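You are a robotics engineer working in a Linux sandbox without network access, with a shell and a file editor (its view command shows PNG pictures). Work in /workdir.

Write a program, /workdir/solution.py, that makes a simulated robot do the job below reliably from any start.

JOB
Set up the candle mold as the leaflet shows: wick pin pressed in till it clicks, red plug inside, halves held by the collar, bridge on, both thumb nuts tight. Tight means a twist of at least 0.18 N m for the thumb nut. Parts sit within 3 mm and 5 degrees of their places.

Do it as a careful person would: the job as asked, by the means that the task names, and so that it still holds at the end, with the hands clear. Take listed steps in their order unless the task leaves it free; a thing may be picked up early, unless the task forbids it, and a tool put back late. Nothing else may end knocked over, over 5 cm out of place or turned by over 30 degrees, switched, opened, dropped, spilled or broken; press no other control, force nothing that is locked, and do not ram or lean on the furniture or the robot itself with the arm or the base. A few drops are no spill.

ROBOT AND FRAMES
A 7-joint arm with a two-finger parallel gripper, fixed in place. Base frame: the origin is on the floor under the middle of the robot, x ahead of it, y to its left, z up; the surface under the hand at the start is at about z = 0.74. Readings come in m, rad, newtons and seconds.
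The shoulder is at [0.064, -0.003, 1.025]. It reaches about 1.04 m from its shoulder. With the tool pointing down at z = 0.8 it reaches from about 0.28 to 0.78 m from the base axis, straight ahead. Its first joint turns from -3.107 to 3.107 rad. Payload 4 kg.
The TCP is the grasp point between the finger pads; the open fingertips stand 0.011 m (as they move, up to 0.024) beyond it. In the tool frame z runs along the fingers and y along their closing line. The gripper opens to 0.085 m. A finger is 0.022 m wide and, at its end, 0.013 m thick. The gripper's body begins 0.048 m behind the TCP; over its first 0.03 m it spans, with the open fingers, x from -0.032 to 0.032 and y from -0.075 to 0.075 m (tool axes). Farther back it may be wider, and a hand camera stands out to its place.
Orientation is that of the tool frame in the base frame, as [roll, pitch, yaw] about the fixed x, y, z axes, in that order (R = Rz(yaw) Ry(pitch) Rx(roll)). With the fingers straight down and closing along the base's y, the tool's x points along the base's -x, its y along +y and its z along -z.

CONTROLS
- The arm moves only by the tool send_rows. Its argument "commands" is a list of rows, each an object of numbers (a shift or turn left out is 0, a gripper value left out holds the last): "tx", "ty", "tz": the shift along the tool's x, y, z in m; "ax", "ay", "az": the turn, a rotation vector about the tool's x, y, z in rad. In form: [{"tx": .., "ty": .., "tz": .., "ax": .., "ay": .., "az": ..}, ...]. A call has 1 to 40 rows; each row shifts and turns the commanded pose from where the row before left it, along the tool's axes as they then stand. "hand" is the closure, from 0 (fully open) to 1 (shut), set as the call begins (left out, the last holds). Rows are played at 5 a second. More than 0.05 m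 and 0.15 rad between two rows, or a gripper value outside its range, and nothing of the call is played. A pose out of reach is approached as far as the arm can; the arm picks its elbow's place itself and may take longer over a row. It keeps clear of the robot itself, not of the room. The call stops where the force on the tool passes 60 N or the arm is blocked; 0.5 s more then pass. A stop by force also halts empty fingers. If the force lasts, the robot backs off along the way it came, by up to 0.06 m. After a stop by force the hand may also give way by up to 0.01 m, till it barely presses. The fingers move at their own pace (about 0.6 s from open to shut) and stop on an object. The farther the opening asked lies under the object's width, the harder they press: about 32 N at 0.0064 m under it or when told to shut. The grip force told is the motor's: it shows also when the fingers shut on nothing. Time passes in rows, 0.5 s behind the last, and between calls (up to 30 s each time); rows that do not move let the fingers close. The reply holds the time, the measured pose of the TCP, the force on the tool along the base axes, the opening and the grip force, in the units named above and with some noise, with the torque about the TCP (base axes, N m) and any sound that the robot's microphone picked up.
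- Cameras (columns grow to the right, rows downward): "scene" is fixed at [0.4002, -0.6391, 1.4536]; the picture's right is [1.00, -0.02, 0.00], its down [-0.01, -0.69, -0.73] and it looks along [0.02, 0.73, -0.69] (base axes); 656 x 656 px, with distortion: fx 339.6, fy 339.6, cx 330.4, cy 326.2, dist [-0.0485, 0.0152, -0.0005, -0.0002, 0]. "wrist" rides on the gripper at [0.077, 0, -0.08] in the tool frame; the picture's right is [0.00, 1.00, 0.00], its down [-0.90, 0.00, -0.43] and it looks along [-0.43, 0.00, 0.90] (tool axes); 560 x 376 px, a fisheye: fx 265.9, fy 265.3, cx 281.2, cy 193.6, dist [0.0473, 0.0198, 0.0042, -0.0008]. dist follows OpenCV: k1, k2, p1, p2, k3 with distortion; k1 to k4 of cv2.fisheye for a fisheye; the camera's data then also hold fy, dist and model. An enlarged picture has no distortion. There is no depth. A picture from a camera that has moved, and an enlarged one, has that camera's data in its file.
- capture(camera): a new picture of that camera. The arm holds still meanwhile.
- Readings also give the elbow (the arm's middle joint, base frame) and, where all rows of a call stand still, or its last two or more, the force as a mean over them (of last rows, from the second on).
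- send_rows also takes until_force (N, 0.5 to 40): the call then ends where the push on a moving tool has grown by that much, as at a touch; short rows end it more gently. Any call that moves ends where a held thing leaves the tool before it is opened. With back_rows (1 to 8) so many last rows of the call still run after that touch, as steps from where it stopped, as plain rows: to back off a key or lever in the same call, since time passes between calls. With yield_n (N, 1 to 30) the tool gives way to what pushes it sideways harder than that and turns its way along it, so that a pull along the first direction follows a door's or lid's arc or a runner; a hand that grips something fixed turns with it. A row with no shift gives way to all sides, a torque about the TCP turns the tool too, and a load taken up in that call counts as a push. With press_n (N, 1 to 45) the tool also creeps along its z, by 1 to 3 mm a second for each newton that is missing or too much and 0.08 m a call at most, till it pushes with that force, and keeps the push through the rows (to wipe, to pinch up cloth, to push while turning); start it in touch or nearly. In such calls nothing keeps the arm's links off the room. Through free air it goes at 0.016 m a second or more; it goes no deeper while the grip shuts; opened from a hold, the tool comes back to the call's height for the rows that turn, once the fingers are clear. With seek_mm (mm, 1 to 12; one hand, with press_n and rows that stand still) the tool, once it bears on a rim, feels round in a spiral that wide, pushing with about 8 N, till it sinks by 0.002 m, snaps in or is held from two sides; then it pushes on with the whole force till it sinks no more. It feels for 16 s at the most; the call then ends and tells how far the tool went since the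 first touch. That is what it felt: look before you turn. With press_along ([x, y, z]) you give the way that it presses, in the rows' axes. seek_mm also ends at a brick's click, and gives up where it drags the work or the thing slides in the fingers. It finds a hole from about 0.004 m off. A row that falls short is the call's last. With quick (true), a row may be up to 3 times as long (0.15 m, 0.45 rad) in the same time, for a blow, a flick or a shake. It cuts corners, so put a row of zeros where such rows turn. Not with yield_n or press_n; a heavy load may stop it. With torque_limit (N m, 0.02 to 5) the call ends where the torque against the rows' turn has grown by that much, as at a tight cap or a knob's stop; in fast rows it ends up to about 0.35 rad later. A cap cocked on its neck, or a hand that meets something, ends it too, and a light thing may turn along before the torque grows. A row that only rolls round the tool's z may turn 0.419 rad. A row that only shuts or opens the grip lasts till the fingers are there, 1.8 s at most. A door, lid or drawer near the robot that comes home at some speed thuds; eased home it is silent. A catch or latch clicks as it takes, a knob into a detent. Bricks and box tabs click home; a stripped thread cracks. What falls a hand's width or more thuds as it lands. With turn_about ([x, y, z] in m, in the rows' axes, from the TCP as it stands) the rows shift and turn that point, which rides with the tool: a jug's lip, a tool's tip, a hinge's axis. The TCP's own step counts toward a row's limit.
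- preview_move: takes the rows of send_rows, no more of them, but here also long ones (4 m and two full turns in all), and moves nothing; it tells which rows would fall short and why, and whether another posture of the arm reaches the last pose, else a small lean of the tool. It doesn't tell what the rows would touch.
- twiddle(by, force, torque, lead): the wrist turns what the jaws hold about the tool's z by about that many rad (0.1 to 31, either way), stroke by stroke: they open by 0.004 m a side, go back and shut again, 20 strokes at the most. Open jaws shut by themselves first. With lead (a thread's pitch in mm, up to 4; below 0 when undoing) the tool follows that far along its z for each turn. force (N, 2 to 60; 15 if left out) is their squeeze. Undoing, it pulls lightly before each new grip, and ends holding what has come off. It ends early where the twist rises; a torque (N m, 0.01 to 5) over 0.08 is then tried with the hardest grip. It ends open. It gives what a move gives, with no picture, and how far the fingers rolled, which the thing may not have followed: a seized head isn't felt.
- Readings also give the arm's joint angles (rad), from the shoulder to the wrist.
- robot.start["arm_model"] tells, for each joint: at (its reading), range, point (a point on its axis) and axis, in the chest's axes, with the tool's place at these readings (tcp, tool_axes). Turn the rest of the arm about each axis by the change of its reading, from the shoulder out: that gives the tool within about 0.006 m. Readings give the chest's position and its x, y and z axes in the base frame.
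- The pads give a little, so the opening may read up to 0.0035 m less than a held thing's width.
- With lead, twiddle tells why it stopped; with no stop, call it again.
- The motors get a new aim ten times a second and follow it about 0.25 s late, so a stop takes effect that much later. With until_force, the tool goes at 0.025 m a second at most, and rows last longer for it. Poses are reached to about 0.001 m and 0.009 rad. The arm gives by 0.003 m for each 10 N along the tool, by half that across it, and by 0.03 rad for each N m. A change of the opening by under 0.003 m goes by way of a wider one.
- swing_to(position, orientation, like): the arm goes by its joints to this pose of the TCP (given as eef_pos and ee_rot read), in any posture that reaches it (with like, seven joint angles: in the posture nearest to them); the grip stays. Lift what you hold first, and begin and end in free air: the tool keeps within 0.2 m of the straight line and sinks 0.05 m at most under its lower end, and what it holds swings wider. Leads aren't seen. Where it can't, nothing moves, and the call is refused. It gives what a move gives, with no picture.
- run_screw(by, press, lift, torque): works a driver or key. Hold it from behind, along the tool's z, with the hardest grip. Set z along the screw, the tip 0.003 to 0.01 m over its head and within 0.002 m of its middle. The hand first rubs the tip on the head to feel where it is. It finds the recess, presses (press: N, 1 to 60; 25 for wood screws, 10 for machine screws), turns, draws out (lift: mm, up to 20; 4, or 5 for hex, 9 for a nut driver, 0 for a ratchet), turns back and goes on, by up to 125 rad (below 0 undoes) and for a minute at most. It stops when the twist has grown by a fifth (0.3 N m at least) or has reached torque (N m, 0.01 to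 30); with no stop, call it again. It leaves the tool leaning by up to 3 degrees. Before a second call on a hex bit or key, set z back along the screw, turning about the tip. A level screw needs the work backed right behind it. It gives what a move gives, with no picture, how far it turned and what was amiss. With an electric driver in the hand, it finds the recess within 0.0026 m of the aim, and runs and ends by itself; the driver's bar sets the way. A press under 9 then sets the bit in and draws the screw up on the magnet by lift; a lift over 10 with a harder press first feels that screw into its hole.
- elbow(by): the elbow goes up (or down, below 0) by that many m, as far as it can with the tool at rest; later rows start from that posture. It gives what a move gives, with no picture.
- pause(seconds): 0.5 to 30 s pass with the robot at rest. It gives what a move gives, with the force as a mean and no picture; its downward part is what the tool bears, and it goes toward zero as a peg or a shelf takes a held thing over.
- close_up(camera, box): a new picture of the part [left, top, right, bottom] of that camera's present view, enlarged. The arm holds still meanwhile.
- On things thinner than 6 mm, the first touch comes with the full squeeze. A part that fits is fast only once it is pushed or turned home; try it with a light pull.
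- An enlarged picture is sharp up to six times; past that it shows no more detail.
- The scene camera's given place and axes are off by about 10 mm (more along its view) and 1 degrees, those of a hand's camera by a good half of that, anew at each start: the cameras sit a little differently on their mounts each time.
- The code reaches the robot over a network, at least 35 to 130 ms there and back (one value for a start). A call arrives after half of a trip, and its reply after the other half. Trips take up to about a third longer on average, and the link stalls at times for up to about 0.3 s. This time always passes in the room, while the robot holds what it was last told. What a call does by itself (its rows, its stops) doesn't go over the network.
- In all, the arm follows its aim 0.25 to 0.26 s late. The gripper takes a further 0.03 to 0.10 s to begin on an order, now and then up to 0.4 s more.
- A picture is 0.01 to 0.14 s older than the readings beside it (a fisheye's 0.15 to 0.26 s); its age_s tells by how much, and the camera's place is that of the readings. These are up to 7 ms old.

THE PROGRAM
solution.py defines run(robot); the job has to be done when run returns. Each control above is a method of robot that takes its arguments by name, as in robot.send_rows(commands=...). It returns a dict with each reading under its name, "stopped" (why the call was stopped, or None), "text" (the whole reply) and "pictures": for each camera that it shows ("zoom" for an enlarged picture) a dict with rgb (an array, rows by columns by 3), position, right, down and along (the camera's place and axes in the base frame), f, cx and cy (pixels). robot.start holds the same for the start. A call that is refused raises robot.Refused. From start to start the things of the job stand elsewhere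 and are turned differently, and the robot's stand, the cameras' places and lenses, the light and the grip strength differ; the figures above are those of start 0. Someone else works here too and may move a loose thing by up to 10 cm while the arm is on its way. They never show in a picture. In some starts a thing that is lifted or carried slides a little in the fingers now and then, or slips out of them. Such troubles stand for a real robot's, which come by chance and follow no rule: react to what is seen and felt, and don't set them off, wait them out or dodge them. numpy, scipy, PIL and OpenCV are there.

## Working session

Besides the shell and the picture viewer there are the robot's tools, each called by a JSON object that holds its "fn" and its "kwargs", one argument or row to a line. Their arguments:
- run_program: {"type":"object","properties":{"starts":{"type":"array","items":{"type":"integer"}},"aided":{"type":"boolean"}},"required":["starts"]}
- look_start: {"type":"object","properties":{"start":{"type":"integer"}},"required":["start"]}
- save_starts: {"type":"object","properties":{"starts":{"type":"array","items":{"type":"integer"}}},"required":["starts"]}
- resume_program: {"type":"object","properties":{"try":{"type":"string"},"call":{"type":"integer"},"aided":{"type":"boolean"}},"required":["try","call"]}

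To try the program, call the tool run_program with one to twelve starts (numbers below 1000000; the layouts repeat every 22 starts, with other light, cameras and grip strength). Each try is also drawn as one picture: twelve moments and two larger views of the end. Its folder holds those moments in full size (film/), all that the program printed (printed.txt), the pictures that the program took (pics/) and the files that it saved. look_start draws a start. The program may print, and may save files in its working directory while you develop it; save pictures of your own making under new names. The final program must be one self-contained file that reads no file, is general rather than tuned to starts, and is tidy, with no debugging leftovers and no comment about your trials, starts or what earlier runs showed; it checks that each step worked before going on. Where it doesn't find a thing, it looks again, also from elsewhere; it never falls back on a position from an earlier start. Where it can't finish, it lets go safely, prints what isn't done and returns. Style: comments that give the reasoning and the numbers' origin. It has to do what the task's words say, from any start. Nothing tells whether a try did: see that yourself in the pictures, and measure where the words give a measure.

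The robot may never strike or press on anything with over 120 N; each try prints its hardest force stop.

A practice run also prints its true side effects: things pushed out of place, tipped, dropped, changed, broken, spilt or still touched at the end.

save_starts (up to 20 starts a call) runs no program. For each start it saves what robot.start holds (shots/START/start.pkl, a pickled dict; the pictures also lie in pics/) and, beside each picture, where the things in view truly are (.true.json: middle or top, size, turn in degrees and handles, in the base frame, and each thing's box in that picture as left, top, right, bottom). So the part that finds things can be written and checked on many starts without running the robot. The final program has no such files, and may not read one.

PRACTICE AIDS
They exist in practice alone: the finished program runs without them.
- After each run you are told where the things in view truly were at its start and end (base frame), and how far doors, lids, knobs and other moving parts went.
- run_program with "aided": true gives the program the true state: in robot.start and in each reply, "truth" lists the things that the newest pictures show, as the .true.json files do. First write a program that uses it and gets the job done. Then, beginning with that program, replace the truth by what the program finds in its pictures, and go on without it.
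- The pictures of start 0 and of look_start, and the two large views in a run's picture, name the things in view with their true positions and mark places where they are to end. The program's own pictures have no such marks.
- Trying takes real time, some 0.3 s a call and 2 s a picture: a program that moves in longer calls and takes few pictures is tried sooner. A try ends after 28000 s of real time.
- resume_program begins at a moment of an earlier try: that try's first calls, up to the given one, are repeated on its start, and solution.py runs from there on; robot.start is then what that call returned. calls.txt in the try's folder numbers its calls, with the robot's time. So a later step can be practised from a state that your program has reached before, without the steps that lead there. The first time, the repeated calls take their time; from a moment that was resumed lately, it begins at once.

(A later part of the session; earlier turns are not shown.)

```bash
cd /workdir/dev && cat p2_fit.py && cat p3_parts.py
```

```text
# ---------------------------------------------------------------- outlines and their fit
# An outline is an array with a row for each point: place, direction (the inside lies to its
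# left, seen from above) and the RGB weights that are higher inside than outside.

BLUE, RED, YELLOW, WHITE = (-1, 0, 1), (1, -1, 0), (0, 1.3, -1.3), (-0.4, 0, 1)
BRASS, DARK, ANY = (0.3, 0, -1), (-0.7, -0.3, 0), (0, 0, 0)


def arc(radius, z, colour, at=(0, 0), span=np.pi, count=40):
    """A level arc that reaches `span` to either side of +x; a radius below 0 makes it a hole."""
    a = span * ((np.arange(count) + 0.5) * 2 / count - 1)
    out = np.c_[np.cos(a), np.sin(a), 0 * a]
    return np.c_[np.r_[at, z] + abs(radius) * out, np.sign(radius) * np.cross(Z, out),
                 np.tile(colour, (count, 1))]


def line(a, b, colour, count):
    t = (np.arange(count)[:, None] + 0.5) / count
    along = np.subtract(b, a)
    return np.c_[a + t * along, np.tile([*along / norm(along), *colour], (count, 1))]


def box(x0, x1, y0, y1, z, colour, spacing):
    corners = np.array([(x0, y0, z), (x1, y0, z), (x1, y1, z), (x0, y1, z), (x0, y0, z)])
    return np.vstack([line(a, b, colour, int(norm(b - a) / spacing) + 2)
                      for a, b in zip(corners, corners[1:])])


def far(edges, eye, side=1):
    """The top edges whose wall faces away from the eye: they stand against the background."""
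    wall = np.cross(edges[:, 3:6], Z)
    return edges[side * ((eye - edges[:, :3]) * wall).sum(1) < 0]


def prism(top, bottom, eye):
    """The silhouette of upright walls: their top on the far side, their bottom on the near."""
    low = top.copy()
    low[:, 2] = bottom
    return np.vstack([far(top, eye), far(low, eye, -1)])


def match(view, seen, edges, reach):
    """For an outline at pose `seen` in the camera's frame: the strongest edge across each point.

    Gives the points that have one, its pixel, its normal scaled to metres per pixel, and how
    many points lie in the picture at all.
    """
    points = apply(seen, edges[:, :3])
    pixel = view.project(points)
    inside = ((pixel > 2) & (pixel < np.array(view.rgb.shape[1::-1]) - 3)).all(1)
    if not inside.any():
        return np.zeros((0, 3)), np.zeros((0, 2)), np.zeros((0, 2)), 0
    edges, points, pixel = edges[inside], points[inside], pixel[inside]
    along = view.project(apply(seen, edges[:, :3] + 1e-4 * edges[:, 3:6])) - pixel
    normal = np.c_[-along[:, 1], along[:, 0]] / norm(along, axis=1, keepdims=True)
    scale = points[:, 2:] / view.focal[0]
    limit = max(2.5, reach / np.median(scale))
    steps = np.arange(-limit - 1.5, limit + 1.6, 0.5)
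    probe = (pixel[:, None] + steps[:, None] * normal[:, None]).astype(np.float32)
    profile = cv2.remap(view.rgb, probe, None, cv2.INTER_CUBIC, borderMode=cv2.BORDER_REPLICATE)
    change = profile[:, :-4] - profile[:, 4:]
    weights = edges[:, None, 6:]
    strength = np.where(weights.any(2), (change * weights).sum(2), norm(change, axis=2) / 2)
    best, each = strength[:, 1:-1].argmax(1) + 1, np.arange(len(edges))
    before, peak, after = (strength[each, best + k] for k in (-1, 0, 1))
    offset = steps[best + 2] + 0.25 * (before - after) / np.minimum(before - 2 * peak + after, -1e-6)
    good = (peak > 5) & (peak >= before) & (peak >= after)    # the grain is 2 to 3 grey levels
    found = pixel + offset[:, None] * normal
    return edges[good, :3], found[good], (normal * scale)[good], len(edges)


def fit(views, outline, model, spread, reaches):
    """Fits parameters, of the given prior spread about 0, so that an outline meets the pictures.

    model(parameters, view) is the outline's pose in that camera's frame. Each round looks for
    edges within the next of the `reaches`. Gives the parameters and the share of the outline
    that ends within 0.3 mm of an edge.
    """
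    free, values = np.flatnonzero(spread), np.zeros(len(spread))
    for reach in reaches:
        poses = [model(values, view) for view in views]
        matches = [match(view, seen, outline(inv(seen)[:3, 3]), reach)
                   for view, seen in zip(views, poses)]

        def gaps(guess):
            values[free] = guess * np.take(spread, free)
            return np.concatenate([
                ((view.project(apply(model(values, view), points)) - found) * normal).sum(1)
                for view, (points, found, normal, _) in zip(views, matches)])

        def cost(guess):
            # Cauchy's loss lets stray edges go; neighbours err alike, so 4 points count as one.
            gap = gaps(guess) / (reach / 5)
            return np.r_[guess, np.sign(gap) * np.sqrt(np.log1p(gap**2)) * reach / 5 / 0.0002]

        best = least_squares(cost, values[free] / np.take(spread, free), max_nfev=12).x
        share = (abs(gaps(best)) < 0.0003).sum() / max(sum(m[3] for m in matches), 1)
    return values, share


# ---------------------------------------------------------------- the parts
# Sizes are measured on enlarged pictures and by the fingers. A part's frame lies in the middle
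# of its underside, the foot's on top of its plate with the posts along y.

PLATE, POST, SHOULDERS, STUDS = 0.0155, 0.052, 0.080, 0.1025
PIN_DEPTH = 0.011
ROUND = np.radians(np.arange(0, 360, 10))

# The middle of the pads, their closing line, the opening that they read, and a merit of its own.
Grip = namedtuple("Grip", "at across width bonus", defaults=(0.0,))


def both_ways(at, across, width):
    return [Grip(at, side * np.array(across), width) for side in (1, -1)]


def turned(profile, angles=np.arange(16) * np.pi / 8, y=0):
    """The corners of a profile of (radius, z) in mm, turned about an upright axis."""
    return np.array([(r * np.cos(a), r * np.sin(a) + y, z) for r, z in profile for a in angles]) / 1e3


def block(*spans):
    return np.array(list(product(*spans))) / 1e3


def wall(inner, outer, height, span, count):
    angles = np.linspace(-span, span, 2 * count + 1)
    return [turned(product((inner, outer), (0, height)), angles[k:k + 3])
            for k in range(0, 2 * count, 2)]


class Part:
    """A kind of part. Each has a name, a height, the size of a picture that holds it, and:

    pieces: convex solids that make it up       marks: edges to search for when it stands upright
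    outline(eye): edges to measure it by        held(eye): those that show in the hand
    grips: those in which it can be put on      catches: others, to shift it or to stand it up
    """
    turns = [0]         # the yaws to search in
    alike = ROUND       # the turns that leave it the same
    flips = False       # whether it is the same upside down
    tilts = [0.0]       # of the hand that puts it on
    catches, skirt = [], np.zeros((0, 3))

    def __init_subclass__(cls):
        """Fills the pieces with a cloud of points 5 mm apart, to keep the hand away from."""
        cls.corners = np.vstack(cls.pieces)
        between = np.vstack([(t * piece + (1 - t) * piece[:, None]).reshape(-1, 3)
                             for piece in cls.pieces for t in np.linspace(0, 0.5, 12)])
        spaced = np.unique(between // 0.005, axis=0, return_index=True)[1]
        cls.cloud = np.vstack([cls.corners, between[spaced], cls.skirt])

    @classmethod
    def held(cls, eye):
        return cls.outline(eye)


class Foot(Part):
    name, height, size = "foot", STUDS, 0.22
    turns = np.radians(np.arange(-90, 90, 4))
    # The posts alone can hide a part; the plate and its ring are low.
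    pieces = [turned([(r, 0), (r, z)], y=y) for y in (-52, 52) for r, z in ((6, 80), (2.5, 102.5))]
    marks = box(-0.05, 0.05, -0.075, 0.075, 0, BLUE, 0.004)
    skirt = np.vstack([marks[:, :3], turned([(23.8, 6.5), (29.4, 6.5)], ROUND)])
    studs = np.vstack([arc(radius, z, ANY, (0, y), count=14) for y in (-POST, POST)
                       for radius, z in ((0.002, STUDS), (0.0056, SHOULDERS))])

    @staticmethod
    def plate(eye):
        return far(Foot.marks, eye)

    @staticmethod
    def outline(eye):
        return np.vstack([Foot.plate(eye), Foot.studs])


class Pin(Part):
    name, height, size, colour = "wick pin", 0.115, 0.15, YELLOW
    pieces = [turned([(1.8, 0), (2.5, 1), (2.5, 110), (0.8, 115)])]
    marks = np.vstack([arc(0.0025, z, BRASS, count=12) for z in np.linspace(0.03, 0.105, 5)])
    grips = [Grip((0, 0, 0.0915), Y, 0.005)]
    catches = [Grip((0, 0, z), Y, 0.005) for z in (0.06, 0.03)]
    tilts = [-0.5, -0.65]       # so the hand reaches farther and sees the pin from the side

    @staticmethod
    def sides(eye, low, high):
        side = np.cross(Z, eye) / norm(eye[:2]) * 0.0025
        return np.vstack([line(side + low * Z, side + high * Z, BRASS, 30),
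                          line(high * Z - side, low * Z - side, BRASS, 30)])

    @staticmethod
    def outline(eye):
        return Pin.sides(eye, 0.018, 0.107)

    @staticmethod
    def held(eye):
        return np.vstack([Pin.sides(eye, 0.002, 0.07), far(arc(0.0025, 0.0005, BRASS), eye, -1)])

    @staticmethod
    def upper_end(eye):
        return Pin.sides(eye, 0.07, 0.107)


class Plug(Part):
    name, height, size, colour = "red plug", 0.018, 0.07, RED
    pieces = [turned([(17, 0), (18.5, 1.5), (18.5, 16), (16.5, 18)])]
    marks = arc(0.0184, 0.0154, RED, count=60)
    hole = arc(-0.0031, 0.0165, ANY, count=16)
    grips = [Grip((0, 0, 0.015), Y, 0.037)]
    catches = both_ways((0, 0, 0.009), Z, 0.018)

    @staticmethod
    def outline(eye):
        return np.vstack([prism(Plug.marks, 0.001, eye), far(Plug.hole, eye)])


class Half(Part):
    """Its x points from the middle of the round to the apex of the wall."""
    name, height, size, colour = "mold half", 0.080, 0.12, WHITE
    turns, alike = ROUND, [0]
    pieces = wall(19.5, 22.8, 80, np.pi / 2, 5) + [
        block((0.5, 3.5), (side * 22, side * 30.6), (0, 47.3)) for side in (-1, 1)]
    marks = np.vstack([arc(radius, 0.080, WHITE, span=1.53) for radius in (0.0228, -0.0192)])
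    edges = np.vstack([marks, box(0.0005, 0.0035, 0.0235, 0.0306, 0.0473, WHITE, 0.002),
                       box(0.0005, 0.0035, -0.0306, -0.0235, 0.0473, WHITE, 0.002),
                       line((0.0004, 0.0226, 0.080), (0.0004, 0.0194, 0.080), WHITE, 5),
                       line((0.0004, -0.0194, 0.080), (0.0004, -0.0226, 0.080), WHITE, 5)])
    # Above the flanges, and half a finger behind the split, so the fingers pass the other half.
    # The camera sees more of it from the hollow side.
    grips = [Grip((0.0115, 0, 0.064), Y, 0.0457, 0.003), Grip((0.0115, 0, 0.064), -Y, 0.0457)]
    # Askew, as it lies rocked over on its back; by the wall; by the flanges.
    catches = [grip for c, s in zip(np.cos([-0.6, -0.3, 0.3, 0.6]), np.sin([-0.6, -0.3, 0.3, 0.6]))
               for grip in both_ways((0.0115 * c, 0.0115 * s, 0.064), (-s, c, 0), 0.0457)
               + both_ways((0.019 * c, 0.019 * s, 0.068), (c, s, 0), 0.009)]
    catches += both_ways((0.002, 0, 0.03), Y, 0.061)

    @staticmethod
    def outline(eye):
        return Half.edges

    @staticmethod
    def held(eye):
        """Under the hand the rim mirrors the dark gripper, and may be darker than what's behind."""
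        return np.c_[Half.edges[:, :6], Half.edges[:, 6:] * (Half.edges[:, 2:3] < 0.05)]


class Collar(Part):
    name, height, size, colour, flips = "collar", 0.018, 0.09, YELLOW, True
    pieces = wall(23.8, 29, 18, np.pi, 12)
    marks = np.vstack([arc(0.029, 0.0175, YELLOW, count=60), arc(-0.0235, 0.0165, YELLOW)])
    grips = [Grip((0, 0, 0.013), Y, 0.058)]
    catches = both_ways((0.0255, 0, 0.013), X, 0.008) + both_ways((0.026, 0, 0.009), Z, 0.018)

    @staticmethod
    def outline(eye):
        return prism(Collar.marks, 0.001, eye)


class Bridge(Part):
    name, height, size, colour, flips = "bridge", 0.012, 0.18, DARK, True
    turns, alike = Foot.turns, [0, np.pi]
    pieces = [block((-66, 66), (-10, 10), (0, 12))]
    marks = box(-0.066, 0.066, -0.01, 0.01, 0.0115, DARK, 0.004)
    holes = np.vstack([arc(-0.0035, 0.012, ANY, (x, 0), count=12) for x in (-POST, 0, POST)])
    grips = [Grip((0, 0, 0.011), Y, 0.020)]
    catches = [grip for x in (-0.04, 0, 0.04) for across, width in ((Y, 0.020), (Z, 0.012))
               for grip in both_ways((x, 0, 0.006), across, width)]

    @staticmethod
    def outline(eye):
        return np.vstack([prism(Bridge.marks, 0.0005, eye), Bridge.holes])


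class Nut(Part):
    name, height, size, colour = "thumb nut", 0.016, 0.06, YELLOW
    pieces = [turned([(7.2, 0), (7.2, 6)]), turned([(13, 6), (14, 7), (14, 15), (13, 16)])]
    # The top mirrors the lamps, at times to white; the dark hole tells it from the beads.
    marks = np.vstack([arc(0.0135, 0.013, YELLOW), arc(0.003, 0.014, DARK, count=12)])
    grips = [Grip((0, 0, 0.0135), Y, 0.0278)]
    catches = both_ways((0, 0, 0.008), Z, 0.016)

    @staticmethod
    def outline(eye):
        return np.vstack([arc(0.01295, 0.016, ANY), arc(-0.00437, 0.016, ANY, count=20)])


class Thing:
    """A part of some kind at a pose."""

    def __init__(self, kind, at):
        self.kind, self.pose = kind, at

    def cloud(self):
        return apply(self.pose, self.kind.cloud)

    def middle(self):
        return self.cloud().mean(0)

    def upright(self):
        return self.pose[2, 2] > 0.995


# ---------------------------------------------------------------- the hand on a part

# Tilted back farther, the camera meets the table; forward, the gripper's body does. The range
# is just over a quarter turn, which stands a lying part up.
BACK, FORWARD = -0.6, 1.0


def opening(grip):
    """8.5 mm to spare at each finger, and room for the camera to see between them."""
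    return max(grip.width + 0.017, 0.028)


def gripping(part, grip, tilt):
    """The tool's pose for a grip on the part at this pose; the pads' middle is 8 mm up the tips."""
    y = part[:3, :3] @ grip.across
    tool = hand(np.arctan2(y[0], -y[1])) @ pose(turn=-np.arcsin(y[2]) * X) @ pose(turn=tilt * Y)
    return placed(tool, apply(part, np.array(grip.at))) @ pose((0.008 - fingertip(grip.width)) * Z)


def tilt_of(grasp, up):
    """The hand's tilt once the direction `up` of the part that it holds so points upward."""
    return np.arctan2(grasp[:3, 0] @ up, -grasp[:3, 2] @ up)


def rests(kind, grasp, up):
    """The ways to lay a part down from a grasp, as (quarter turns still due, what points up)."""
    across = grasp[:3, 1]
    side = np.cross(Z, across)
    ups = [up] if kind is Pin else [Z, -Z, up]
    if norm(side) > 0.5 and kind is not Bridge:
        ups[-1:] = side / norm(side), -side / norm(side)
    for up in ups:
        if abs(across @ up) < 0.4 and BACK - 0.01 < tilt_of(grasp, up) < FORWARD + 0.01:
            yield 1 - (abs(up[2]) if kind.flips else up[2]), up


def off_the_table(kind, grasp, width, ups):
    """The grasp, shifted till the fingertips stay 0.8 mm over the underside either way up."""
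    tips = np.array([(x, 0, fingertip(width)) for x in (-0.011, 0.011)])
    for up in ups:
        short = (kind.corners @ up).min() + 0.0008 - (apply(grasp, tips) @ up).min()
        grasp = pose(max(short, 0) * up) @ grasp
    return grasp


def hand_blocks(width):
    """The half of the hand at y > 0, as boxes from their lowest to their highest corner."""
    side, tip = width / 2, fingertip(width)
    return np.array([((-0.011, side, tip - 0.037), (0.011, side + 0.016, tip)),     # finger
                     ((-0.02, -0.02, -0.06), (0.02, side + 0.034, tip - 0.037)),     # its links
                     ((-0.038, -0.02, -0.2), (0.038, 0.075, -0.045)),                # body
                     ((-0.06, -0.02, -0.2), (0.095, 0.03, -0.065))])                 # plug, camera


def hand_corners(width):
    corners = np.vstack([list(product(*box.T)) for box in hand_blocks(width)])
    return np.vstack([corners, corners * (1, -1, 1)])


def clearance(tool, width, tops):
    """The room that the hand has, coming straight down to a pose between things with these tops."""
    columns = (tops - np.arange(0, 0.12, 0.01)[:, None, None] * Z).reshape(-1, 3)
    points = apply(inv(tool), columns[columns[:, 2] > tool[2, 3] - 0.04]).T
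    points[1] = abs(points[1])
    return min(np.maximum(low - points, points - high).max(0).min(initial=1)
               for low, high in hand_blocks(width)[..., None])
```

```bash
cd /workdir/dev && cat p4_eyes.py && cat devlog.py
```

```text
# ---------------------------------------------------------------- looking

CELL = 0.0015       # of the maps: about a pixel of a wide picture from 0.33 m
FOUND = 0.45        # a part scores 0.55 to 0.9; beads, drawings and other parts mostly below 0.4
EVEN = 0.4          # a likeness that speaks neither for a part nor against it


def plane(middle, half):
    """A grid of points (x, y) that reaches `half` to either side of the middle."""
    return np.dstack(np.meshgrid(*[np.arange(m - h, m + h, CELL) for m, h in zip(middle, half)]))


def ramp(x, low, high):
    return np.clip((x - low) / (high - low), 0, 1)


def paint(canvas, pixels, kind, value):
    """Paints the silhouette of a part whose corners lie at these pixels."""
    pixels, first = np.rint(np.clip(pixels, -2000, 2000) * 16).astype(np.int32), 0
    for piece in kind.pieces:
        cv2.fillConvexPoly(canvas, cv2.convexHull(pixels[first:first + len(piece)]), value, shift=4)
        first += len(piece)
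    return canvas


class Eyes:
    """The hand's camera, and what its pictures tell."""

    def __init__(self, arm):
        self.arm, self.mount = arm, MOUNT
        self.wood = self.blue = None        # the table's tone; how much bluer the foot's plate is
        self.lens = self.wide()

    def wide(self):
        return View(self.arm.robot.capture(camera="wrist")["pictures"]["wrist"], self.arm.tool)

    def zoom(self, point, size):
        """An enlarged picture of about that size round a point; six times is the sharpest."""
        seen = apply(inv(self.arm.tool @ self.mount), point)
        frame = np.array(self.lens.rgb.shape[1::-1])
        half = np.clip(self.lens.focal[0] * size / norm(seen) / 2, frame[0] / 12, frame[1] / 2 - 1)
        middle = np.clip(self.lens.project(seen), half, frame - half)
        reply = self.arm.robot.close_up(
            camera="wrist", box=[int(edge) for edge in (*(middle - half), *(middle + half))])
        return View(reply["pictures"]["zoom"], self.arm.tool)

    def pixels(self, view, points):
        return view.project(apply(inv(view.tool @ self.mount), points)).astype(np.float32)

    # ---- by edges: where exactly a part is

    def measure(self, views, outline, guess, spread, reach, pivot=0.0):
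        """The pose near a guess at which an outline fits, and the share of it that does.

        The spread is that of the shifts and turns along the guess's axes, about a point `pivot`
        up its z. Edges are first looked for within `reach`.
        """
        def moved(x):
            return guess @ pose(pivot * Z + x[:3], x[3:]) @ pose(-pivot * Z)

        x, share = fit(views, outline, lambda x, view: inv(view.tool @ self.mount) @ moved(x),
                       spread, np.geomspace(reach, 0.0007, 4))
        return moved(x), share

    def calibrate(self, views, foot):
        """Finds the camera's place on the hand, and its colours, from views round the foot."""
        spread = [0.02, 0.02, 0.003, 0.1] + [0.008] * 3 + [0.012] * 3
        self.mount = MOUNT
        for outline, reaches in ((Foot.plate, (0.025, 0.012, 0.005, 0.002)),
                                 (Foot.outline, (0.002, 0.0012, 0.0008, 0.0006))):
            x, share = fit(views, outline, lambda x, view: inv(
                view.tool @ self.mount @ pose(x[4:7], x[7:])) @ foot @ pose(x[:3], x[3] * Z),
                spread, reaches)
            foot, self.mount = foot @ pose(x[:3], x[3] * Z), self.mount @ pose(x[4:7], x[7:])

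        def tone(points):
            return np.log(10 + np.median(np.vstack([
                cv2.remap(view.rgb, self.pixels(view, apply(foot, points))[None], None,
                          cv2.INTER_LINEAR, borderMode=cv2.BORDER_REPLICATE)[0] for view in views]), 0))

        self.wood = tone(1.4 * Foot.marks[:, :3] - PLATE * Z)
        self.blue = (tone(0.8 * Foot.marks[:, :3]) - self.wood) @ np.float32(BLUE)
        return foot, share

    # ---- by wide pictures: what stands where

    def chart(self, views, images, grid, z):
        """From 0 to 1, how well the images of wide pictures agree on each point of a plane at z.

        What lies above or below the plane falls elsewhere in each picture and fades.
        """
        total, count = np.zeros((2, *grid.shape[:2]), np.float32)
        points = np.dstack([grid, np.full(grid.shape[:2], z)])
        for view, image in zip(views, images):
            pixel = self.pixels(view, points)
            u, v = pixel[..., 0], pixel[..., 1]
            # The open fingers fill the picture from row 235 down, but for the gap between them.
            clear = (abs(u - 280) < 276) & (v > 3) & (v < np.where(abs(u - 280) < 60, 315, 235))
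            total += clear * cv2.remap(image, pixel, None, cv2.INTER_LINEAR)
            count += clear
        return (total / (count + 0.1))**2

    def coloured(self, views, grid, z, colour):
        """The chart of a colour, as a ratio to the table's: that takes out the light and cast."""
        images = []
        for view in views:
            tone = np.log(view.rgb + 10)
            tone -= np.median(tone[:240, 140:420], axis=(0, 1))
            tone = tone @ np.float32(colour) if any(colour) else 1.5 * norm(np.diff(tone), axis=2)
            images.append(ramp(tone, 0, 0.4))
        return self.chart(views, images, grid, z)

    def search(self, views, kind, grid, z, count):
        """Up to `count` poses at height z where a kind's marks have their colour inside alone."""
        marks = kind.marks
        layers, layer_of = np.unique(marks[:, [2, 6, 7, 8]], axis=0, return_inverse=True)
        pad = int(norm(marks[:, :2], axis=1).max() / CELL) + 6
        maps = [np.pad(self.coloured(views, grid, z + up, colour), pad) for up, *colour in layers]
        at, inward = marks[:, 0] + 1j * marks[:, 1], 1j * (marks[:, 3] + 1j * marks[:, 4])
        # Each of the four sides has to show in each colour, so their scores are multiplied.
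        quarter = np.rint(np.angle(inward) * 2 / np.pi) % 4
        group_of = np.unique(np.c_[quarter, marks[:, 6:]], axis=0, return_inverse=True)[1]
        rows, columns = grid.shape[:2]
        scores = []
        for yaw in kind.turns:
            sums = np.zeros((group_of.max() + 1, rows, columns), np.float32)
            for depth, tally in ((0.0018, np.add), (-0.005, np.subtract)):
                probes = (at + depth * inward) * np.exp(1j * yaw) / CELL
                for probe, group, layer in zip(probes, group_of.ravel(), layer_of.ravel()):
                    r, c = round(probe.imag) + pad, round(probe.real) + pad
                    tally(sums[group], maps[layer][r:r + rows, c:c + columns], out=sums[group])
            sums /= np.bincount(group_of.ravel())[:, None, None]
            scores.append(np.exp(np.log(np.maximum(sums, 0.02)).mean(0)))
        best, turn, found = np.max(scores, 0), np.argmax(scores, 0), []
        while len(found) < count and best.max() > FOUND:
            cell = np.unravel_index(best.argmax(), best.shape)
            note("search", kind.name, best.max(), grid[cell])  # dev
            found.append(pose((*grid[cell], z), kind.turns[turn[cell]] * Z))
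            best[norm(grid - grid[cell], axis=2) < 0.025] = 0
        return found

    def clutter(self, views, grid, table):
        """The tops of whatever isn't coloured like the table and is wider than a spot of paint."""
        solid = (self.coloured(views, grid, table + 0.015, ANY) > 0.25).astype(np.uint8)
        solid = cv2.morphologyEx(solid, cv2.MORPH_OPEN, np.ones((9, 9), np.uint8))
        cells = grid[::4, ::4][solid[::4, ::4] > 0]
        return np.c_[cells, np.full(len(cells), table + 0.03)]

    # ---- by colour and silhouette: a part that has fallen and lies any way up

    def likeness(self, view, kind, known, hidden):
        """From 0 to 1, how much each pixel looks like the part; `hidden` on the known things."""
        r, g, b = np.moveaxis(np.log(view.rgb + 10) - self.wood, 2, 0)
        if kind.colour == RED:
            image = ramp(r - g, 0.1, 0.6)
        elif kind.colour == YELLOW:     # where it mirrors a lamp, it washes out to nearly white
            image = np.maximum(ramp(2 * g - r - b, 0.05, 0.45),
                               0.6 * ramp(view.rgb[..., 1], 225, 245) * (2 * g > r + b))
        else:                           # grey lies between the table's brown and the plate's blue
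            grey = (b - r) / self.blue
            image = np.minimum(ramp(grey, 0.05, 0.3), ramp(grey, 0.95, 0.7)) * (
                ramp(g, -0.9, -0.5) if kind.colour == WHITE else ramp(g, -0.2, -0.5))
        mask = np.zeros(image.shape, np.uint8)
        for thing in known:
            paint(mask, self.pixels(view, apply(thing.pose, thing.kind.corners)), thing.kind, 1)
        return np.where(cv2.dilate(mask, None, iterations=2), hidden, image).astype(np.float32)

    def glow(self, views, kind, known, grid, heights):
        """Charts of a part's colour off the known things, blurred so as to peak at its middle."""
        images = [self.likeness(view, kind, known, 0) for view in views]
        return np.array([cv2.GaussianBlur(self.chart(views, images, grid, z), (0, 0),
                                          kind.size / 6 / CELL) for z in heights])

    def locate(self, views, kind, near, known, floor):
        """The pose near a point at which the part's silhouette best covers its colour in all views.

        Also tells by how much the inside of the silhouette is more like the part than its fringe.
        """
        centre = (kind.corners.min(0) + kind.corners.max(0)) / 2
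        corners = kind.corners - centre
        # Turns are counted by how far they move the corners, so one step suits all six numbers.
        lever = np.maximum(np.sqrt((corners**2).mean(0).sum() - (corners**2).mean(0)), 0.005)
        images = [self.likeness(view, kind, known, EVEN - 0.05) for view in views]
        cameras = [inv(view.tool @ self.mount) for view in views]
        sizes = [apply(camera, near)[2] / view.focal[0] for view, camera in zip(views, cameras)]
        area = ConvexHull(corners).area / 4         # the mean silhouette of a convex body

        def moved(x, T):
            return T @ pose(x[:3], x[3:] / lever)

        def silhouettes(points, shapes, shrink):
            return [paint(np.zeros(shape, np.float32),
                          (view.project(apply(camera, points)) + 0.5) / shrink - 0.5, kind, 1)
                    for view, camera, shape in zip(views, cameras, shapes)]

        def loss(x, T, maps, shrink, step):
            # It can't sink into the table or the plate, and it more likely rests on them than not.
            points = apply(moved(x, T), corners)
            gap = (points[:, 2] - floor(points)).min()
            cover = sum(map(np.vdot, silhouettes(points, [m.shape for m in maps], shrink), maps))
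            return 30 * max(-gap - 0.0005, 0) + 4 * step * ramp(gap, 0.0005, 0.005) - cover

        # From 120 orientations in coarse pictures to the best few in ever finer ones; poses that
        # look much alike are tried against each other. Blur would drown a thin part in its
        # background, so that counts for less in the coarse pictures.
        turns = Rotation.create_group("I").as_rotvec()
        poses = [pose(near, turn) @ pose(turn=0.35 * side * X) for turn in turns for side in (0, 1)]
        eighths = [k * np.pi / 4 * axis for k in range(1, 8) for axis in (X, Y)] + [np.pi * Z]
        for shrink, step, trials, keep, twins in (
                (9, 0.016, 30, 16, []), (7, 0.012, 120, 8, []), (5, 0.005, 150, 4, eighths),
                (3, 0.003, 200, 2, []), (2, 0.001, 200, 1, [np.pi * X]), (1, 0.0006, 200, 1, [])):
            maps = []
            for image, size in zip(images, sizes):
                gain = np.maximum(image - EVEN, (image - EVEN) * min(0.003 / step, 1))
                gain = cv2.resize(gain, None, None, 1 / shrink, 1 / shrink, cv2.INTER_AREA)
                gain = cv2.GaussianBlur(gain, (0, 0), max(0.3, step / 4 / size / shrink))
                maps.append(gain * np.float32((size * shrink)**2 / area / len(views) / (1 - EVEN)))
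            options = dict(maxfev=trials, xatol=step / 20, fatol=1e-3,
                           initial_simplex=step * np.eye(7, 6, -1))
            fits = [(minimize(loss, np.zeros(6), (T, maps, shrink, step), "Nelder-Mead",
                              options=options), T) for T in poses]
            fits.sort(key=lambda each: each[0].fun)
            poses = [moved(result.x, T) for result, T in fits[:keep]]
            poses += [poses[0] @ pose(turn=turn) for turn in twins]
        self.margin = [round(-f[0].fun, 3) for f in fits]  # dev
        points, contrast = apply(poses[0], corners), []
        for inside, image, size in zip(silhouettes(points, [m.shape for m in maps], 1), images, sizes):
            fringe = cv2.dilate(inside, None, iterations=int(0.005 / size)) - inside
            contrast.append(np.vdot(inside / (inside.sum() + 1) - fringe / (fringe.sum() + 1), image))
        if kind is Pin:
            ends = [poses[0], poses[0] @ pose(turn=np.pi * X)]
            self.margin = [self.taper(views, images, T) for T in ends]  # dev
            poses = sorted(ends, key=lambda T: -self.taper(views, images, T))
        return poses[0] @ pose(-centre), np.mean(contrast)

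    def taper(self, views, images, middle):
        """Over how long a stretch the pin thins out at the end that its middle's z points to."""
        across = np.cross(Z, middle[:3, 2])
        probes = np.array([apply(middle, (Pin.height / 2 + z) * Z)
                           + np.linspace(-0.006, 0.006, 49)[:, None] * across / norm(across)
                           for z in np.linspace(-0.011, 0.004, 31)])
        tapers = []
        for view, image in zip(views, images):
            widths = (cv2.remap(image, self.pixels(view, probes), None, cv2.INTER_LINEAR) > EVEN).sum(1)
            widths = np.minimum(widths / (widths[:6].mean() + 1), 1)
            tapers.append(((widths > 0.1) & (widths < 0.75)).sum())
        return np.median(tapers)


# ---- dev only
import pickle as _pk, time as _tm, traceback as _tb
np.set_printoptions(precision=2, suppress=True, linewidth=200)
_P=None
class _Proxy:
    def __init__(s, robot):
        s._r=robot; s.start=robot.start; s.Refused=robot.Refused; s.log=[]; s.t=0; s.f=open('notes.txt','w'); s.truth=[]; s._add('start',{},robot.start)
    def _add(s,name,kw,r):
        r=dict(r); r['pictures']={k:{**v,'rgb':cv2.imencode('.png',v['rgb'])[1]} for k,v in (r.get('pictures') or {}).items()}
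        s.t=r.get('t',s.t); s.log.append((name,kw,r))
        if r['pictures']: s.truth=r.get('truth') or []
    def __getattr__(s,name):
        f=getattr(s._r,name)
        def call(**kw):
            r=f(**kw); s._add(name,kw,r)
            L=[l[:170] for l in r['text'].split('\n') if 'out of reach' in l or 'heard' in l or 'rolled' in l]
            if r.get('stopped') and 'changed by as much' not in r['stopped']: L.append('STOP '+r['stopped'][:170])
            if L: s.f.write('    !! [%d t=%.0f] %s\n'%(len(s.log)-1,s.t,L)); s.f.flush()
            return r
        return call
_notes=[]
def note(*a):
    a=list(a); extra=''; n=len(_P.log)-1
    if len(a)>3 and isinstance(a[-3],View):
        v,T,o=a[-3:]; a=a[:-3]; seen=inv(v.tool@_job.eyes.mount)@T
        im=np.clip(v.rgb,0,255).astype(np.uint8)[...,::-1].copy()
        for p in v.project(apply(seen,o(inv(seen)[:3,3])[:,:3])):
            if abs(p).max()<2000: cv2.circle(im,tuple(np.rint(p*16).astype(int)),20,(0,255,0),-1,cv2.LINE_AA,4)
        cv2.imwrite('n%03d_%s.jpg'%(n,a[0]),im)
        _notes.append((n,a,T,v.tool,_job.eyes.mount))
        nm={'red plug':'mold plug','collar':'mold collar','bridge':'wick bridge'}.get(a[1],a[1]) if isinstance(a[1],str) else {'foot':'mold foot','tip':'wick pin'}[a[0]]
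        c={'mold plug':.009*Z,'mold half':.04*Z+.0115*X,'mold collar':.009*Z,'wick bridge':.006*Z,'thumb nut':.008*Z,'wick pin':(.0575-.006*(a[0]=='tip'))*Z,'mold foot':.0435*Z}[nm]
        e=[(apply(T,c)-t['centre'],t.get('tilt')) for t in _P.truth if t['name']==nm]
        if e: e=min(e,key=lambda q:norm(q[0])); extra=' | err %s tilt %.1f/%s'%((e[0]*1e3).round(1),np.degrees(np.arccos(min(T[2,2],1))),e[1])
    _P.f.write('[%d t=%.0f] '%(n,_P.t)+' '.join('%.3f'%x if isinstance(x,(float,np.floating)) else str(x).replace('\n','') for x in a)+extra+'\n'); _P.f.flush()
_run=run; _init=Job.__init__
def _keep(s,robot):
    global _job; _job=s; _init(s,robot)
Job.__init__=_keep
def run(robot):
    global _P; _P=_Proxy(robot)
    try: _run(_P)
    except Exception: _P.f.write(_tb.format_exc()); raise
    finally: _P.f.close(); _pk.dump(_P.log,open('log.pkl','wb')); _pk.dump(_notes,open('notes.pkl','wb'))
```

```bash
cd /workdir/dev && sed -n 1,400p p5_job.py
```

```text
# ---------------------------------------------------------------- handling

class Setback(Exception):
    """Something didn't work; the step is tried again after a new look round."""


# A way to take a thing: its pose, turned to suit; the tool's pose in that frame; and what is to
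# point up when it is laid down again, or None if it can go to its seat as it is held.
Plan = namedtuple("Plan", "merit thing pose grip grasp up")


def ring(radius, count):
    return list(arc(radius, 0, ANY, count=count)[:, :3])


def apart(points, others):
    """How far each point lies from the nearest of the others, seen from above."""
    return cKDTree(others[:, :2]).query(points[:, :2])[0]


class Bench:
    """What stands where, and the moves that all steps share."""

    HEADROOM = 0.135        # over the table: the pin's tip, the tallest thing, is at 0.121

    def __init__(self, robot):
        self.robot, self.arm = robot, Arm(robot)
        self.eyes = Eyes(self.arm)
        self.table, self.foot = 0.74, None
        self.done = {}                  # the steps that are done, by name
        self.loose, self.clutter = [], np.zeros((0, 3))
        self.first_look = self.last_look = None     # wide pictures, and the things known in them
        self.unsure = {}                # kind that may lie any way up: where it last was
        self.misses = Counter()         # of each kind that wasn't as the wide pictures had it
        self.held = self.hold = self.plan = None    # a thing, its pose in the hand, how it was taken
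        self.opening, self.least = OPEN, 0.0        # to let go of it; below which it is gone

    # ---- moving

    def go(self, *way, **options):
        """Like the arm's go, but a part that is lost on the way is a setback."""
        stopped = self.arm.go(*way, **options)
        if self.held and (self.arm.width < self.least or "left the tool" in stopped):
            kind, self.held = self.held.kind, None
            self.unsure[kind] = self.arm.tool[:3, 3]
            raise Setback(f"the {kind.name} slipped out of the fingers")
        return stopped

    def move(self, *way, **options):
        if stopped := self.go(*way, **options):
            raise Setback(stopped)

    def aloft(self, tool):
        """A pose raised till the fingers and their load pass over everything."""
        lowest = tool[2, 3] - 0.028
        if self.held:
            lowest = min(lowest, apply(tool @ self.hold, self.held.kind.corners)[:, 2].min())
        return pose(max(0, self.table + self.HEADROOM - lowest) * Z) @ tool

    def rise(self, by=None):
        """Straight up, as far as the reach allows that; if not told how far, then aloft."""
        tool = self.arm.tool
        by = (self.aloft(tool) - tool)[2, 3] if by is None else by
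        if by > 0.001:
            heights = np.linspace(0, by, int(by / 0.025) + 2)[1:]
            self.move(*[drawn_in(pose(z * Z) @ tool) for z in heights])

    def travel(self, goal, **options):
        """Up, and across to above the goal; upright in between, if the wrist can't turn tilted."""
        def way_to(end):
            return [drawn_in(self.aloft(tool)) for tool in self.arm.sweep(self.aloft(end))]

        self.rise()
        if not all(map(reachable, way_to(goal)[:-1])):
            for stop in (self.arm.tool, goal):
                if stop[2, 2] > -0.9:
                    self.move(*way_to(levelled(stop)))
        way = way_to(goal)
        self.move(*way, still=2, **options)
        if norm((self.arm.tool - way[-1])[:3]) > 0.1:
            raise Setback("the arm didn't get there")

    def sink(self, goal):
        """Down to a pose where nothing should be in the way; a touch before it is a setback."""
        by = (self.arm.tool - goal)[2, 3]
        heights = np.linspace(by, 0, int(abs(by) / 0.02) + 2)[1:]
        stopped = self.go(*[drawn_in(pose(z * Z) @ goal) for z in heights], step=0.005, until_force=4)
        if stopped and (self.arm.tool - goal)[2, 3] > 0.003:
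            raise Setback("something is in the way")

    def settle(self, goal, point=0 * Z):
        """A small move that ends with a point of the hand within 0.5 mm: the joints stick a bit."""
        self.move(goal, still=1)
        for _ in range(3):
            miss = apply(goal, point) - apply(self.arm.tool, point)
            if norm(miss[:2]) < 0.00055:
                break
            self.move(pose(0.8 * miss) @ self.arm.tool, still=1)

    def lower(self, by, force=4):
        """Down at 10 mm a second, till it pushes with that force."""
        self.go(pose(-by * Z) @ self.arm.tool, step=0.002, until_force=force)

    def unfold(self):
        """Gets the elbow up and the shoulder facing forward, as posture() takes them to be."""
        home = self.overhead(0.25, 0.5, 0.42)
        self.travel(home, hand=0.0)
        joints = self.arm.reply["joint angles"]
        if abs(wrap(joints[0] - 0.25)) > 0.5 or abs(wrap(joints[2])) > 0.5:
            self.arm.read(self.robot.swing_to(
                position=home[:3, 3].tolist(), like=[0.25, 0.1, 0, 1.5, 0, 1.2, 0],
                orientation=Rotation.from_matrix(home[:3, :3]).as_euler("xyz").tolist()))

    # ---- places to look from

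    def overhead(self, az, radius, height):
        """The hand's pose that has the camera there, looking almost straight down."""
        tool = hand(az, 0.35)
        camera = np.array([SHOULDER[0] + radius * np.cos(az), radius * np.sin(az), self.table + height])
        return placed(tool, camera - (tool @ MOUNT)[:3, 3])

    def vantage(self, tool, point):
        """The hand aloft, turned like `tool`, where it sees a point past the fingers and their load."""
        tool = self.aloft(placed(tool, point))
        camera = tool @ MOUNT
        ray = camera[:3, :3] @ (0, -0.3, 1)
        return pose(point - camera[:3, 3] - ray * (point - camera[:3, 3])[2] / ray[2]) @ tool

    def over_foot(self, y, z, closing=0.0):
        """The upright hand over the foot, closing in that direction, its last joint mid-range."""
        return min((self.foot @ pose((0, y, z)) @ hand(closing + side * np.pi / 2) for side in (-1, 1)),
                   key=lambda tool: abs(posture(tool)[2]))

    def two_views(self, point, size):
        """Pictures from 6 cm to either side of here, for the depth that one doesn't give."""
        here, views = self.arm.tool, []
        for side in (-0.06, 0.06):
            self.move(drawn_in(here @ pose(side * Y)), still=2)
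            views.append(self.eyes.zoom(point, size))
        return views

    def views_round(self, point, size):
        views = []
        for yaw, tilt in ((-2.2, -0.35), (-1.2, 0), (0, 0.4), (1.2, 0), (2.2, -0.35)):
            self.travel(looking_at(point, 0.23, azimuth(point) + yaw, tilt), hand=0.0)
            views.append(self.eyes.zoom(point, size))
        return views

    # ---- finding

    def find_foot(self):
        """Searches ahead, then to either side."""
        for az, radius in ((0.25, 0.5), (0.25, 0.62), (-0.4, 0.55), (0.9, 0.55)):
            self.travel(self.overhead(az, radius, 0.42))
            for foot in self.eyes.search([self.eyes.wide()], Foot, plane((0.6, 0.1), (0.35, 0.65)),
                                         self.table + PLATE, 1):
                return foot
        raise Setback("the foot isn't to be seen")

    def calibrate(self):
        foot = self.find_foot()
        foot, share = self.eyes.calibrate(self.views_round(foot[:3, 3] + 0.025 * Z, Foot.size), foot)
        note("calib", share, foot[:3, 3], self.eyes.mount)  # dev
        if share < 0.6:
            raise Setback("the views of the foot don't agree")
        self.foot, self.table = foot, foot[2, 3] - PLATE

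    def check_foot(self, tool):
        """The foot stands loose, so it is measured anew before each step, with the hand so turned."""
        for _ in range(2):
            self.travel(self.vantage(tool, self.foot[:3, 3]))
            view = self.eyes.zoom(self.foot[:3, 3], Foot.size)
            (foot, share), (farther, better) = (
                self.eyes.measure([view], Foot.plate, self.foot, [reach, reach, 0, 0, 0, 10 * reach],
                                  reach) for reach in (0.002, 0.015))
            foot, share = (farther, better) if better > share + 0.1 else (foot, share)
            note("foot", share, (foot - self.foot)[:3, 3] * 1e3, better, view, foot, Foot.plate)  # dev
            if share > 0.3:
                self.foot = foot
                return
            found = self.find_foot()
            self.foot = found @ pose(turn=np.pi * Z * (found[:3, 0] @ self.foot[:3, 0] < 0))
        raise Setback("the foot can't be measured")

    def floor(self, points):
        """The height of the table, or of the foot's plate, under each point."""
        return self.table + PLATE * (abs(apply(inv(self.foot), points)[:, :2]) < (0.05, 0.075)).all(1)

    def built(self):
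        return [Thing(Foot, self.foot)] + [Thing(step.kind, self.foot @ step.seat)
                                           for step in self.done.values() if step.kind]

    def tops(self, things):
        return np.vstack([self.clutter, *[thing.cloud() for thing in things]])

    def sweep_up(self, things):
        """Known things are no clutter; 14 mm is the blur of the chart round them."""
        known = np.vstack([thing.cloud() for thing in things])
        self.clutter = self.clutter[(apart(self.clutter, known) > 0.014)
                                    & (self.floor(self.clutter) == self.table)]

    def grid(self):
        """The table round the foot, as far as the arm reaches."""
        return plane((0.65, self.foot[1, 3]), (0.31, 0.52))

    def survey(self, wanted, attempt):
        """Six wide pictures, from other places at each attempt, give the parts that stand upright."""
        views, az, grid = [], azimuth(self.foot[:3, 3]), self.grid()
        fan = 0.33 + 0.12 * (attempt % 3)
        for radius, turns in ((0.71, (fan, 0, -fan)), (0.48 - 0.03 * (attempt % 3), (-fan, 0, fan))):
            for turn in turns:
                self.travel(self.overhead(az + turn, radius, 0.33), hand=0.0)
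                views.append(self.eyes.wide())
        self.loose = []
        for kind, count in wanted.items():
            # The pin stands in a hole, in its block or in the foot, 6 mm off the table.
            found = self.eyes.search(views, kind, grid, self.table + 0.006 * (kind is Pin), count + 2)
            found = [at for at in found if kind is Pin or self.floor(at[None, :3, 3]) == self.table]
            self.loose += [Thing(kind, at) for at in found[:count]]
        self.last_look = views
        self.first_look = self.first_look or (views, self.built() + self.loose)
        holes = [thing.pose[:3, 3] for thing in self.first_look[1] if thing.kind is Pin]
        if Pin in self.unsure:
            self.loose = [thing for thing in self.loose if thing.kind is not Pin or apart(
                thing.pose[None, :3, 3], np.array(holes + [self.foot[:3, 3]])) < 0.01]
        self.clutter = self.eyes.clutter(views, grid, self.table)
        self.sweep_up(self.built() + self.loose)
        self.clutter = np.vstack([self.clutter, *[ring(0.024, 16) + hole + 0.012 * Z for hole in holes]])

    def traces(self, kind, known):
        """Where a kind's colour shows that didn't at first; nearest to where it was lost first."""
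        grid, heights = self.grid(), self.table + np.array([0.01, 0.035, 0.07, 0.1])
        now, first = (self.eyes.glow(views, kind, things, grid, heights)
                      for views, things in ((self.last_look, known), self.first_look))
        new, found = (now - 1.5 * first).max(0), []
        for _ in range(4):
            cell = np.unravel_index(new.argmax(), new.shape)
            found.append((new[cell], np.r_[grid[cell], heights[now[:, cell[0], cell[1]].argmax()]]))
            new[norm(grid - grid[cell], axis=2) < 0.6 * kind.size] = 0
        note("traces", kind.name, [(round(float(s), 3), p) for s, p in found])  # dev
        lost = self.unsure.get(kind, self.foot[:3, 3])
        return sorted([place for strength, place in found if strength > 0.25 * found[0][0]],
                      key=lambda place: norm((place - lost)[:2]))

    def inspect(self, kind, near, known):
        """Looks from all round for a part that may lie any way up; None if there is none."""
        for _ in range(2):
            views = self.views_round(near, kind.size + 0.05)
            found, contrast = self.eyes.locate(views, kind, near, known, self.floor)
            if kind.flips and found[2, 2] < 0:
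                found = found @ pose(kind.height * Z, np.pi * X)
            thing = Thing(kind, found)
            note("views", kind.name, near)  # dev
            note("located", kind.name, contrast, self.eyes.margin, found[2, :3], views[2], found, lambda eye: kind.corners)  # dev
            if contrast < 0.4:      # the parts give 0.6 to 0.95
                return None
            near, before = thing.middle(), near
            if norm(near - before) < 0.035:     # else the pictures may have cut it off
                break
        if thing.upright():
            thing.pose = pose(found[:3, 3], np.arctan2(found[1, 0], found[0, 0]) * Z)
        self.loose = [other for other in self.loose
                      if other.kind is not kind or norm((other.middle() - near)[:2]) > 0.02] + [thing]
        self.sweep_up([thing])
        return thing

    def find(self, kind, count):
        """The things of a kind to choose from, of which so many are still to be put on.

        A tall part that stands is the right way up; a flat one that has fallen needs a closer look.
        """
        things = [thing for thing in self.loose if thing.kind is kind]
        tall = kind.height > 0.05
        if len(things) == count and (tall or kind not in self.unsure) and self.misses[kind] < 2:
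            return things
        trusted = things if tall and len(things) < count else []
        known = self.built() + [thing for thing in self.loose if thing.kind is not kind] + trusted
        for near in self.traces(kind, known):
            if thing := self.inspect(kind, near, known):
                return [thing]
        if not things:
            raise Setback(f"no {kind.name} is to be seen")
        return things

    def sight(self, thing, reach, views=None):
        """Measures a standing thing closely. It may have been moved since it was last seen."""
        kind, lean = thing.kind, 0.04 if views else 0
        views = views or [self.eyes.zoom(apply(thing.pose, 0.7 * kind.height * Z), kind.size + 2 * reach)]
        along = 0.0003 if kind is Pin and not lean else reach
        found, share = self.eyes.measure(
            views, kind.outline, thing.pose, [along, reach, 0, lean, lean, 0.1 * (len(kind.turns) > 1)],
            reach, kind.height / 2)
        note("sight", kind.name, share, (found - thing.pose)[:3, 3] * 1e3, views[-1], found, kind.outline)  # dev
        if share < 0.35:
            self.misses[kind] += 1
            raise Setback(f"the {kind.name} isn't where it was")
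        thing.pose = found

    # ---- taking and leaving

    def merit(self, tool, width, tops):
        """Room for the hand counts most, up to 8 mm; then a short turn of the wrist."""
        corners = apply(tool, hand_corners(width))
        if not (reachable(tool) and reachable(pose(0.025 * Z) @ tool)):
            return -1
        room = min(clearance(tool, width, tops), 0.008)
        under = (self.floor(corners) - corners[:, 2]).max() - 0.001
        room = min(room, -under) if under > 0 else room
        turn = abs(posture(tool)[2] - self.arm.reply["joint angles"][6])
        return room - 0.02 * (room < 0) - 0.0005 * turn

    def plans(self, thing, grips, tilts):
        """Each way to take a thing. Laying it down costs as much as 7 mm of room, and so does each
        quarter turn that it needs after that."""
        kind, tops = thing.kind, self.tops(self.built() + self.loose)
        tops = tops[norm(tops - thing.middle(), axis=1) < 0.25]
        for turn, grip, tilt in product(kind.alike, grips, tilts):
            part = thing.pose @ pose(turn=turn * Z)
            roll = abs(part[2, :3] @ grip.across)
            if roll > 0.72:
                continue
            grasp = inv(part) @ gripping(part, grip, tilt)
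            if any(grip is own for own in kind.grips) and (
                    -0.75 < tilt_of(grasp, Z) < -0.4 if kind is Pin else thing.upright() and tilt == 0):
                due, up = -1, Z
            else:
                due, up = min(rests(kind, grasp, part[2, :3]), key=lambda rest: rest[0],
                              default=(3, part[2, :3]))
            tool = part @ off_the_table(kind, grasp, grip.width, (part[2, :3], up))
            merit = (self.merit(tool, opening(grip), tops) + grip.bonus
                     - 0.007 * (due + 1) - 0.002 * abs(tilt) - 0.01 * roll)
            yield Plan(merit, thing, part, grip, inv(part) @ tool, up if due >= 0 else None)

    def pick(self, kind, count):
        """Takes a part in one of its own grips. One that has fallen over, is hemmed in or stands too
        far off is first turned and laid down where the hand gets at it."""
        things = self.find(kind, count)
        for _ in range(6):
            plans = [plan for thing in things for plan in self.plans(thing, kind.grips, kind.tilts)]
            if not any(plan.up is None and plan.merit > 0 for plan in plans):
                plans += [plan for thing in things for plan in self.plans(
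                    thing, kind.grips + kind.catches, np.arange(-3, 6) / 5)]
            plan = max(plans, key=lambda plan: plan.merit)
            thing = plan.thing
            self.take(plan)
            if plan.up is None:
                return
            stood = thing.upright()
            self.set_down(plan.up)
            things = [thing]
            if not (stood or kind is Half and thing.upright()):
                known = self.built() + [other for other in self.loose if other is not thing]
                things = [self.inspect(kind, thing.middle(), known)]
                if not things[0]:
                    raise Setback(f"the {kind.name} has rolled away")
        raise Setback(f"the {kind.name} can't be stood up")

    def take(self, plan):
        thing = plan.thing
        kind, thing.pose = thing.kind, plan.pose
        note("take", kind.name, plan.merit, thing.pose[:3, 3], "tilt", tilt_of(thing.pose @ plan.grasp, Z), plan.grip, plan.up)  # dev
        if plan.merit < -0.5:
            raise Setback(f"the {kind.name} is out of reach")
        self.opening, standing = opening(plan.grip), thing.upright()

        def over(gap):
            """The grasp, raised till the fingertips are so far over the part."""
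            tool = thing.pose @ plan.grasp
            return pose((thing.cloud()[:, 2].max() + gap + 0.024 - tool[2, 3]) * Z) @ tool

        self.travel(over(0.05), hand=closure(self.opening))
        if standing:
            self.sight(thing, 0.008, kind is Pin and self.two_views(thing.middle(), Pin.size))
            self.travel(over(0.05))
            self.sink(over(0.012))
            self.move(still=1)
            self.sight(thing, 0.004)
        else:
            self.sink(over(0.012))
        self.settle(over(0.012))
        self.sink(thing.pose @ plan.grasp)
        self.settle(thing.pose @ plan.grasp, 0.015 * Z)
        if kind is Pin and not standing:        # it is so thin that the tips have to feel the table
            self.lower(0.002, force=2)
        self.arm.grip(0)
        note("shut", kind.name, self.arm.width)  # dev
        own = standing and plan.up is None
        self.least = max(0.002, own * (plan.grip.width - 0.005))
        if not self.least < self.arm.width < plan.grip.width + (0.003 if own else 0.008):
            self.misses[kind] += 1
            raise Setback(f"the fingers missed the {kind.name}")
        self.held, self.hold, self.plan = thing, inv(self.arm.tool) @ thing.pose, plan
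        if own:     # the fingers have pushed it to their middle and squared it, while it stands
            self.check_hold([0.001, 0.002, 0, 0.04 * (kind is Pin), 0, 0.03], 0.003)

    def check_hold(self, spread=(0.003, 0.0005, 0.002, 0.01, 0.04, 0.02), reach=0.005):
        """Measures how the part sits in the fingers: it may slide and tip between the pads."""
        kind, part = self.held.kind, self.arm.tool @ self.hold
```

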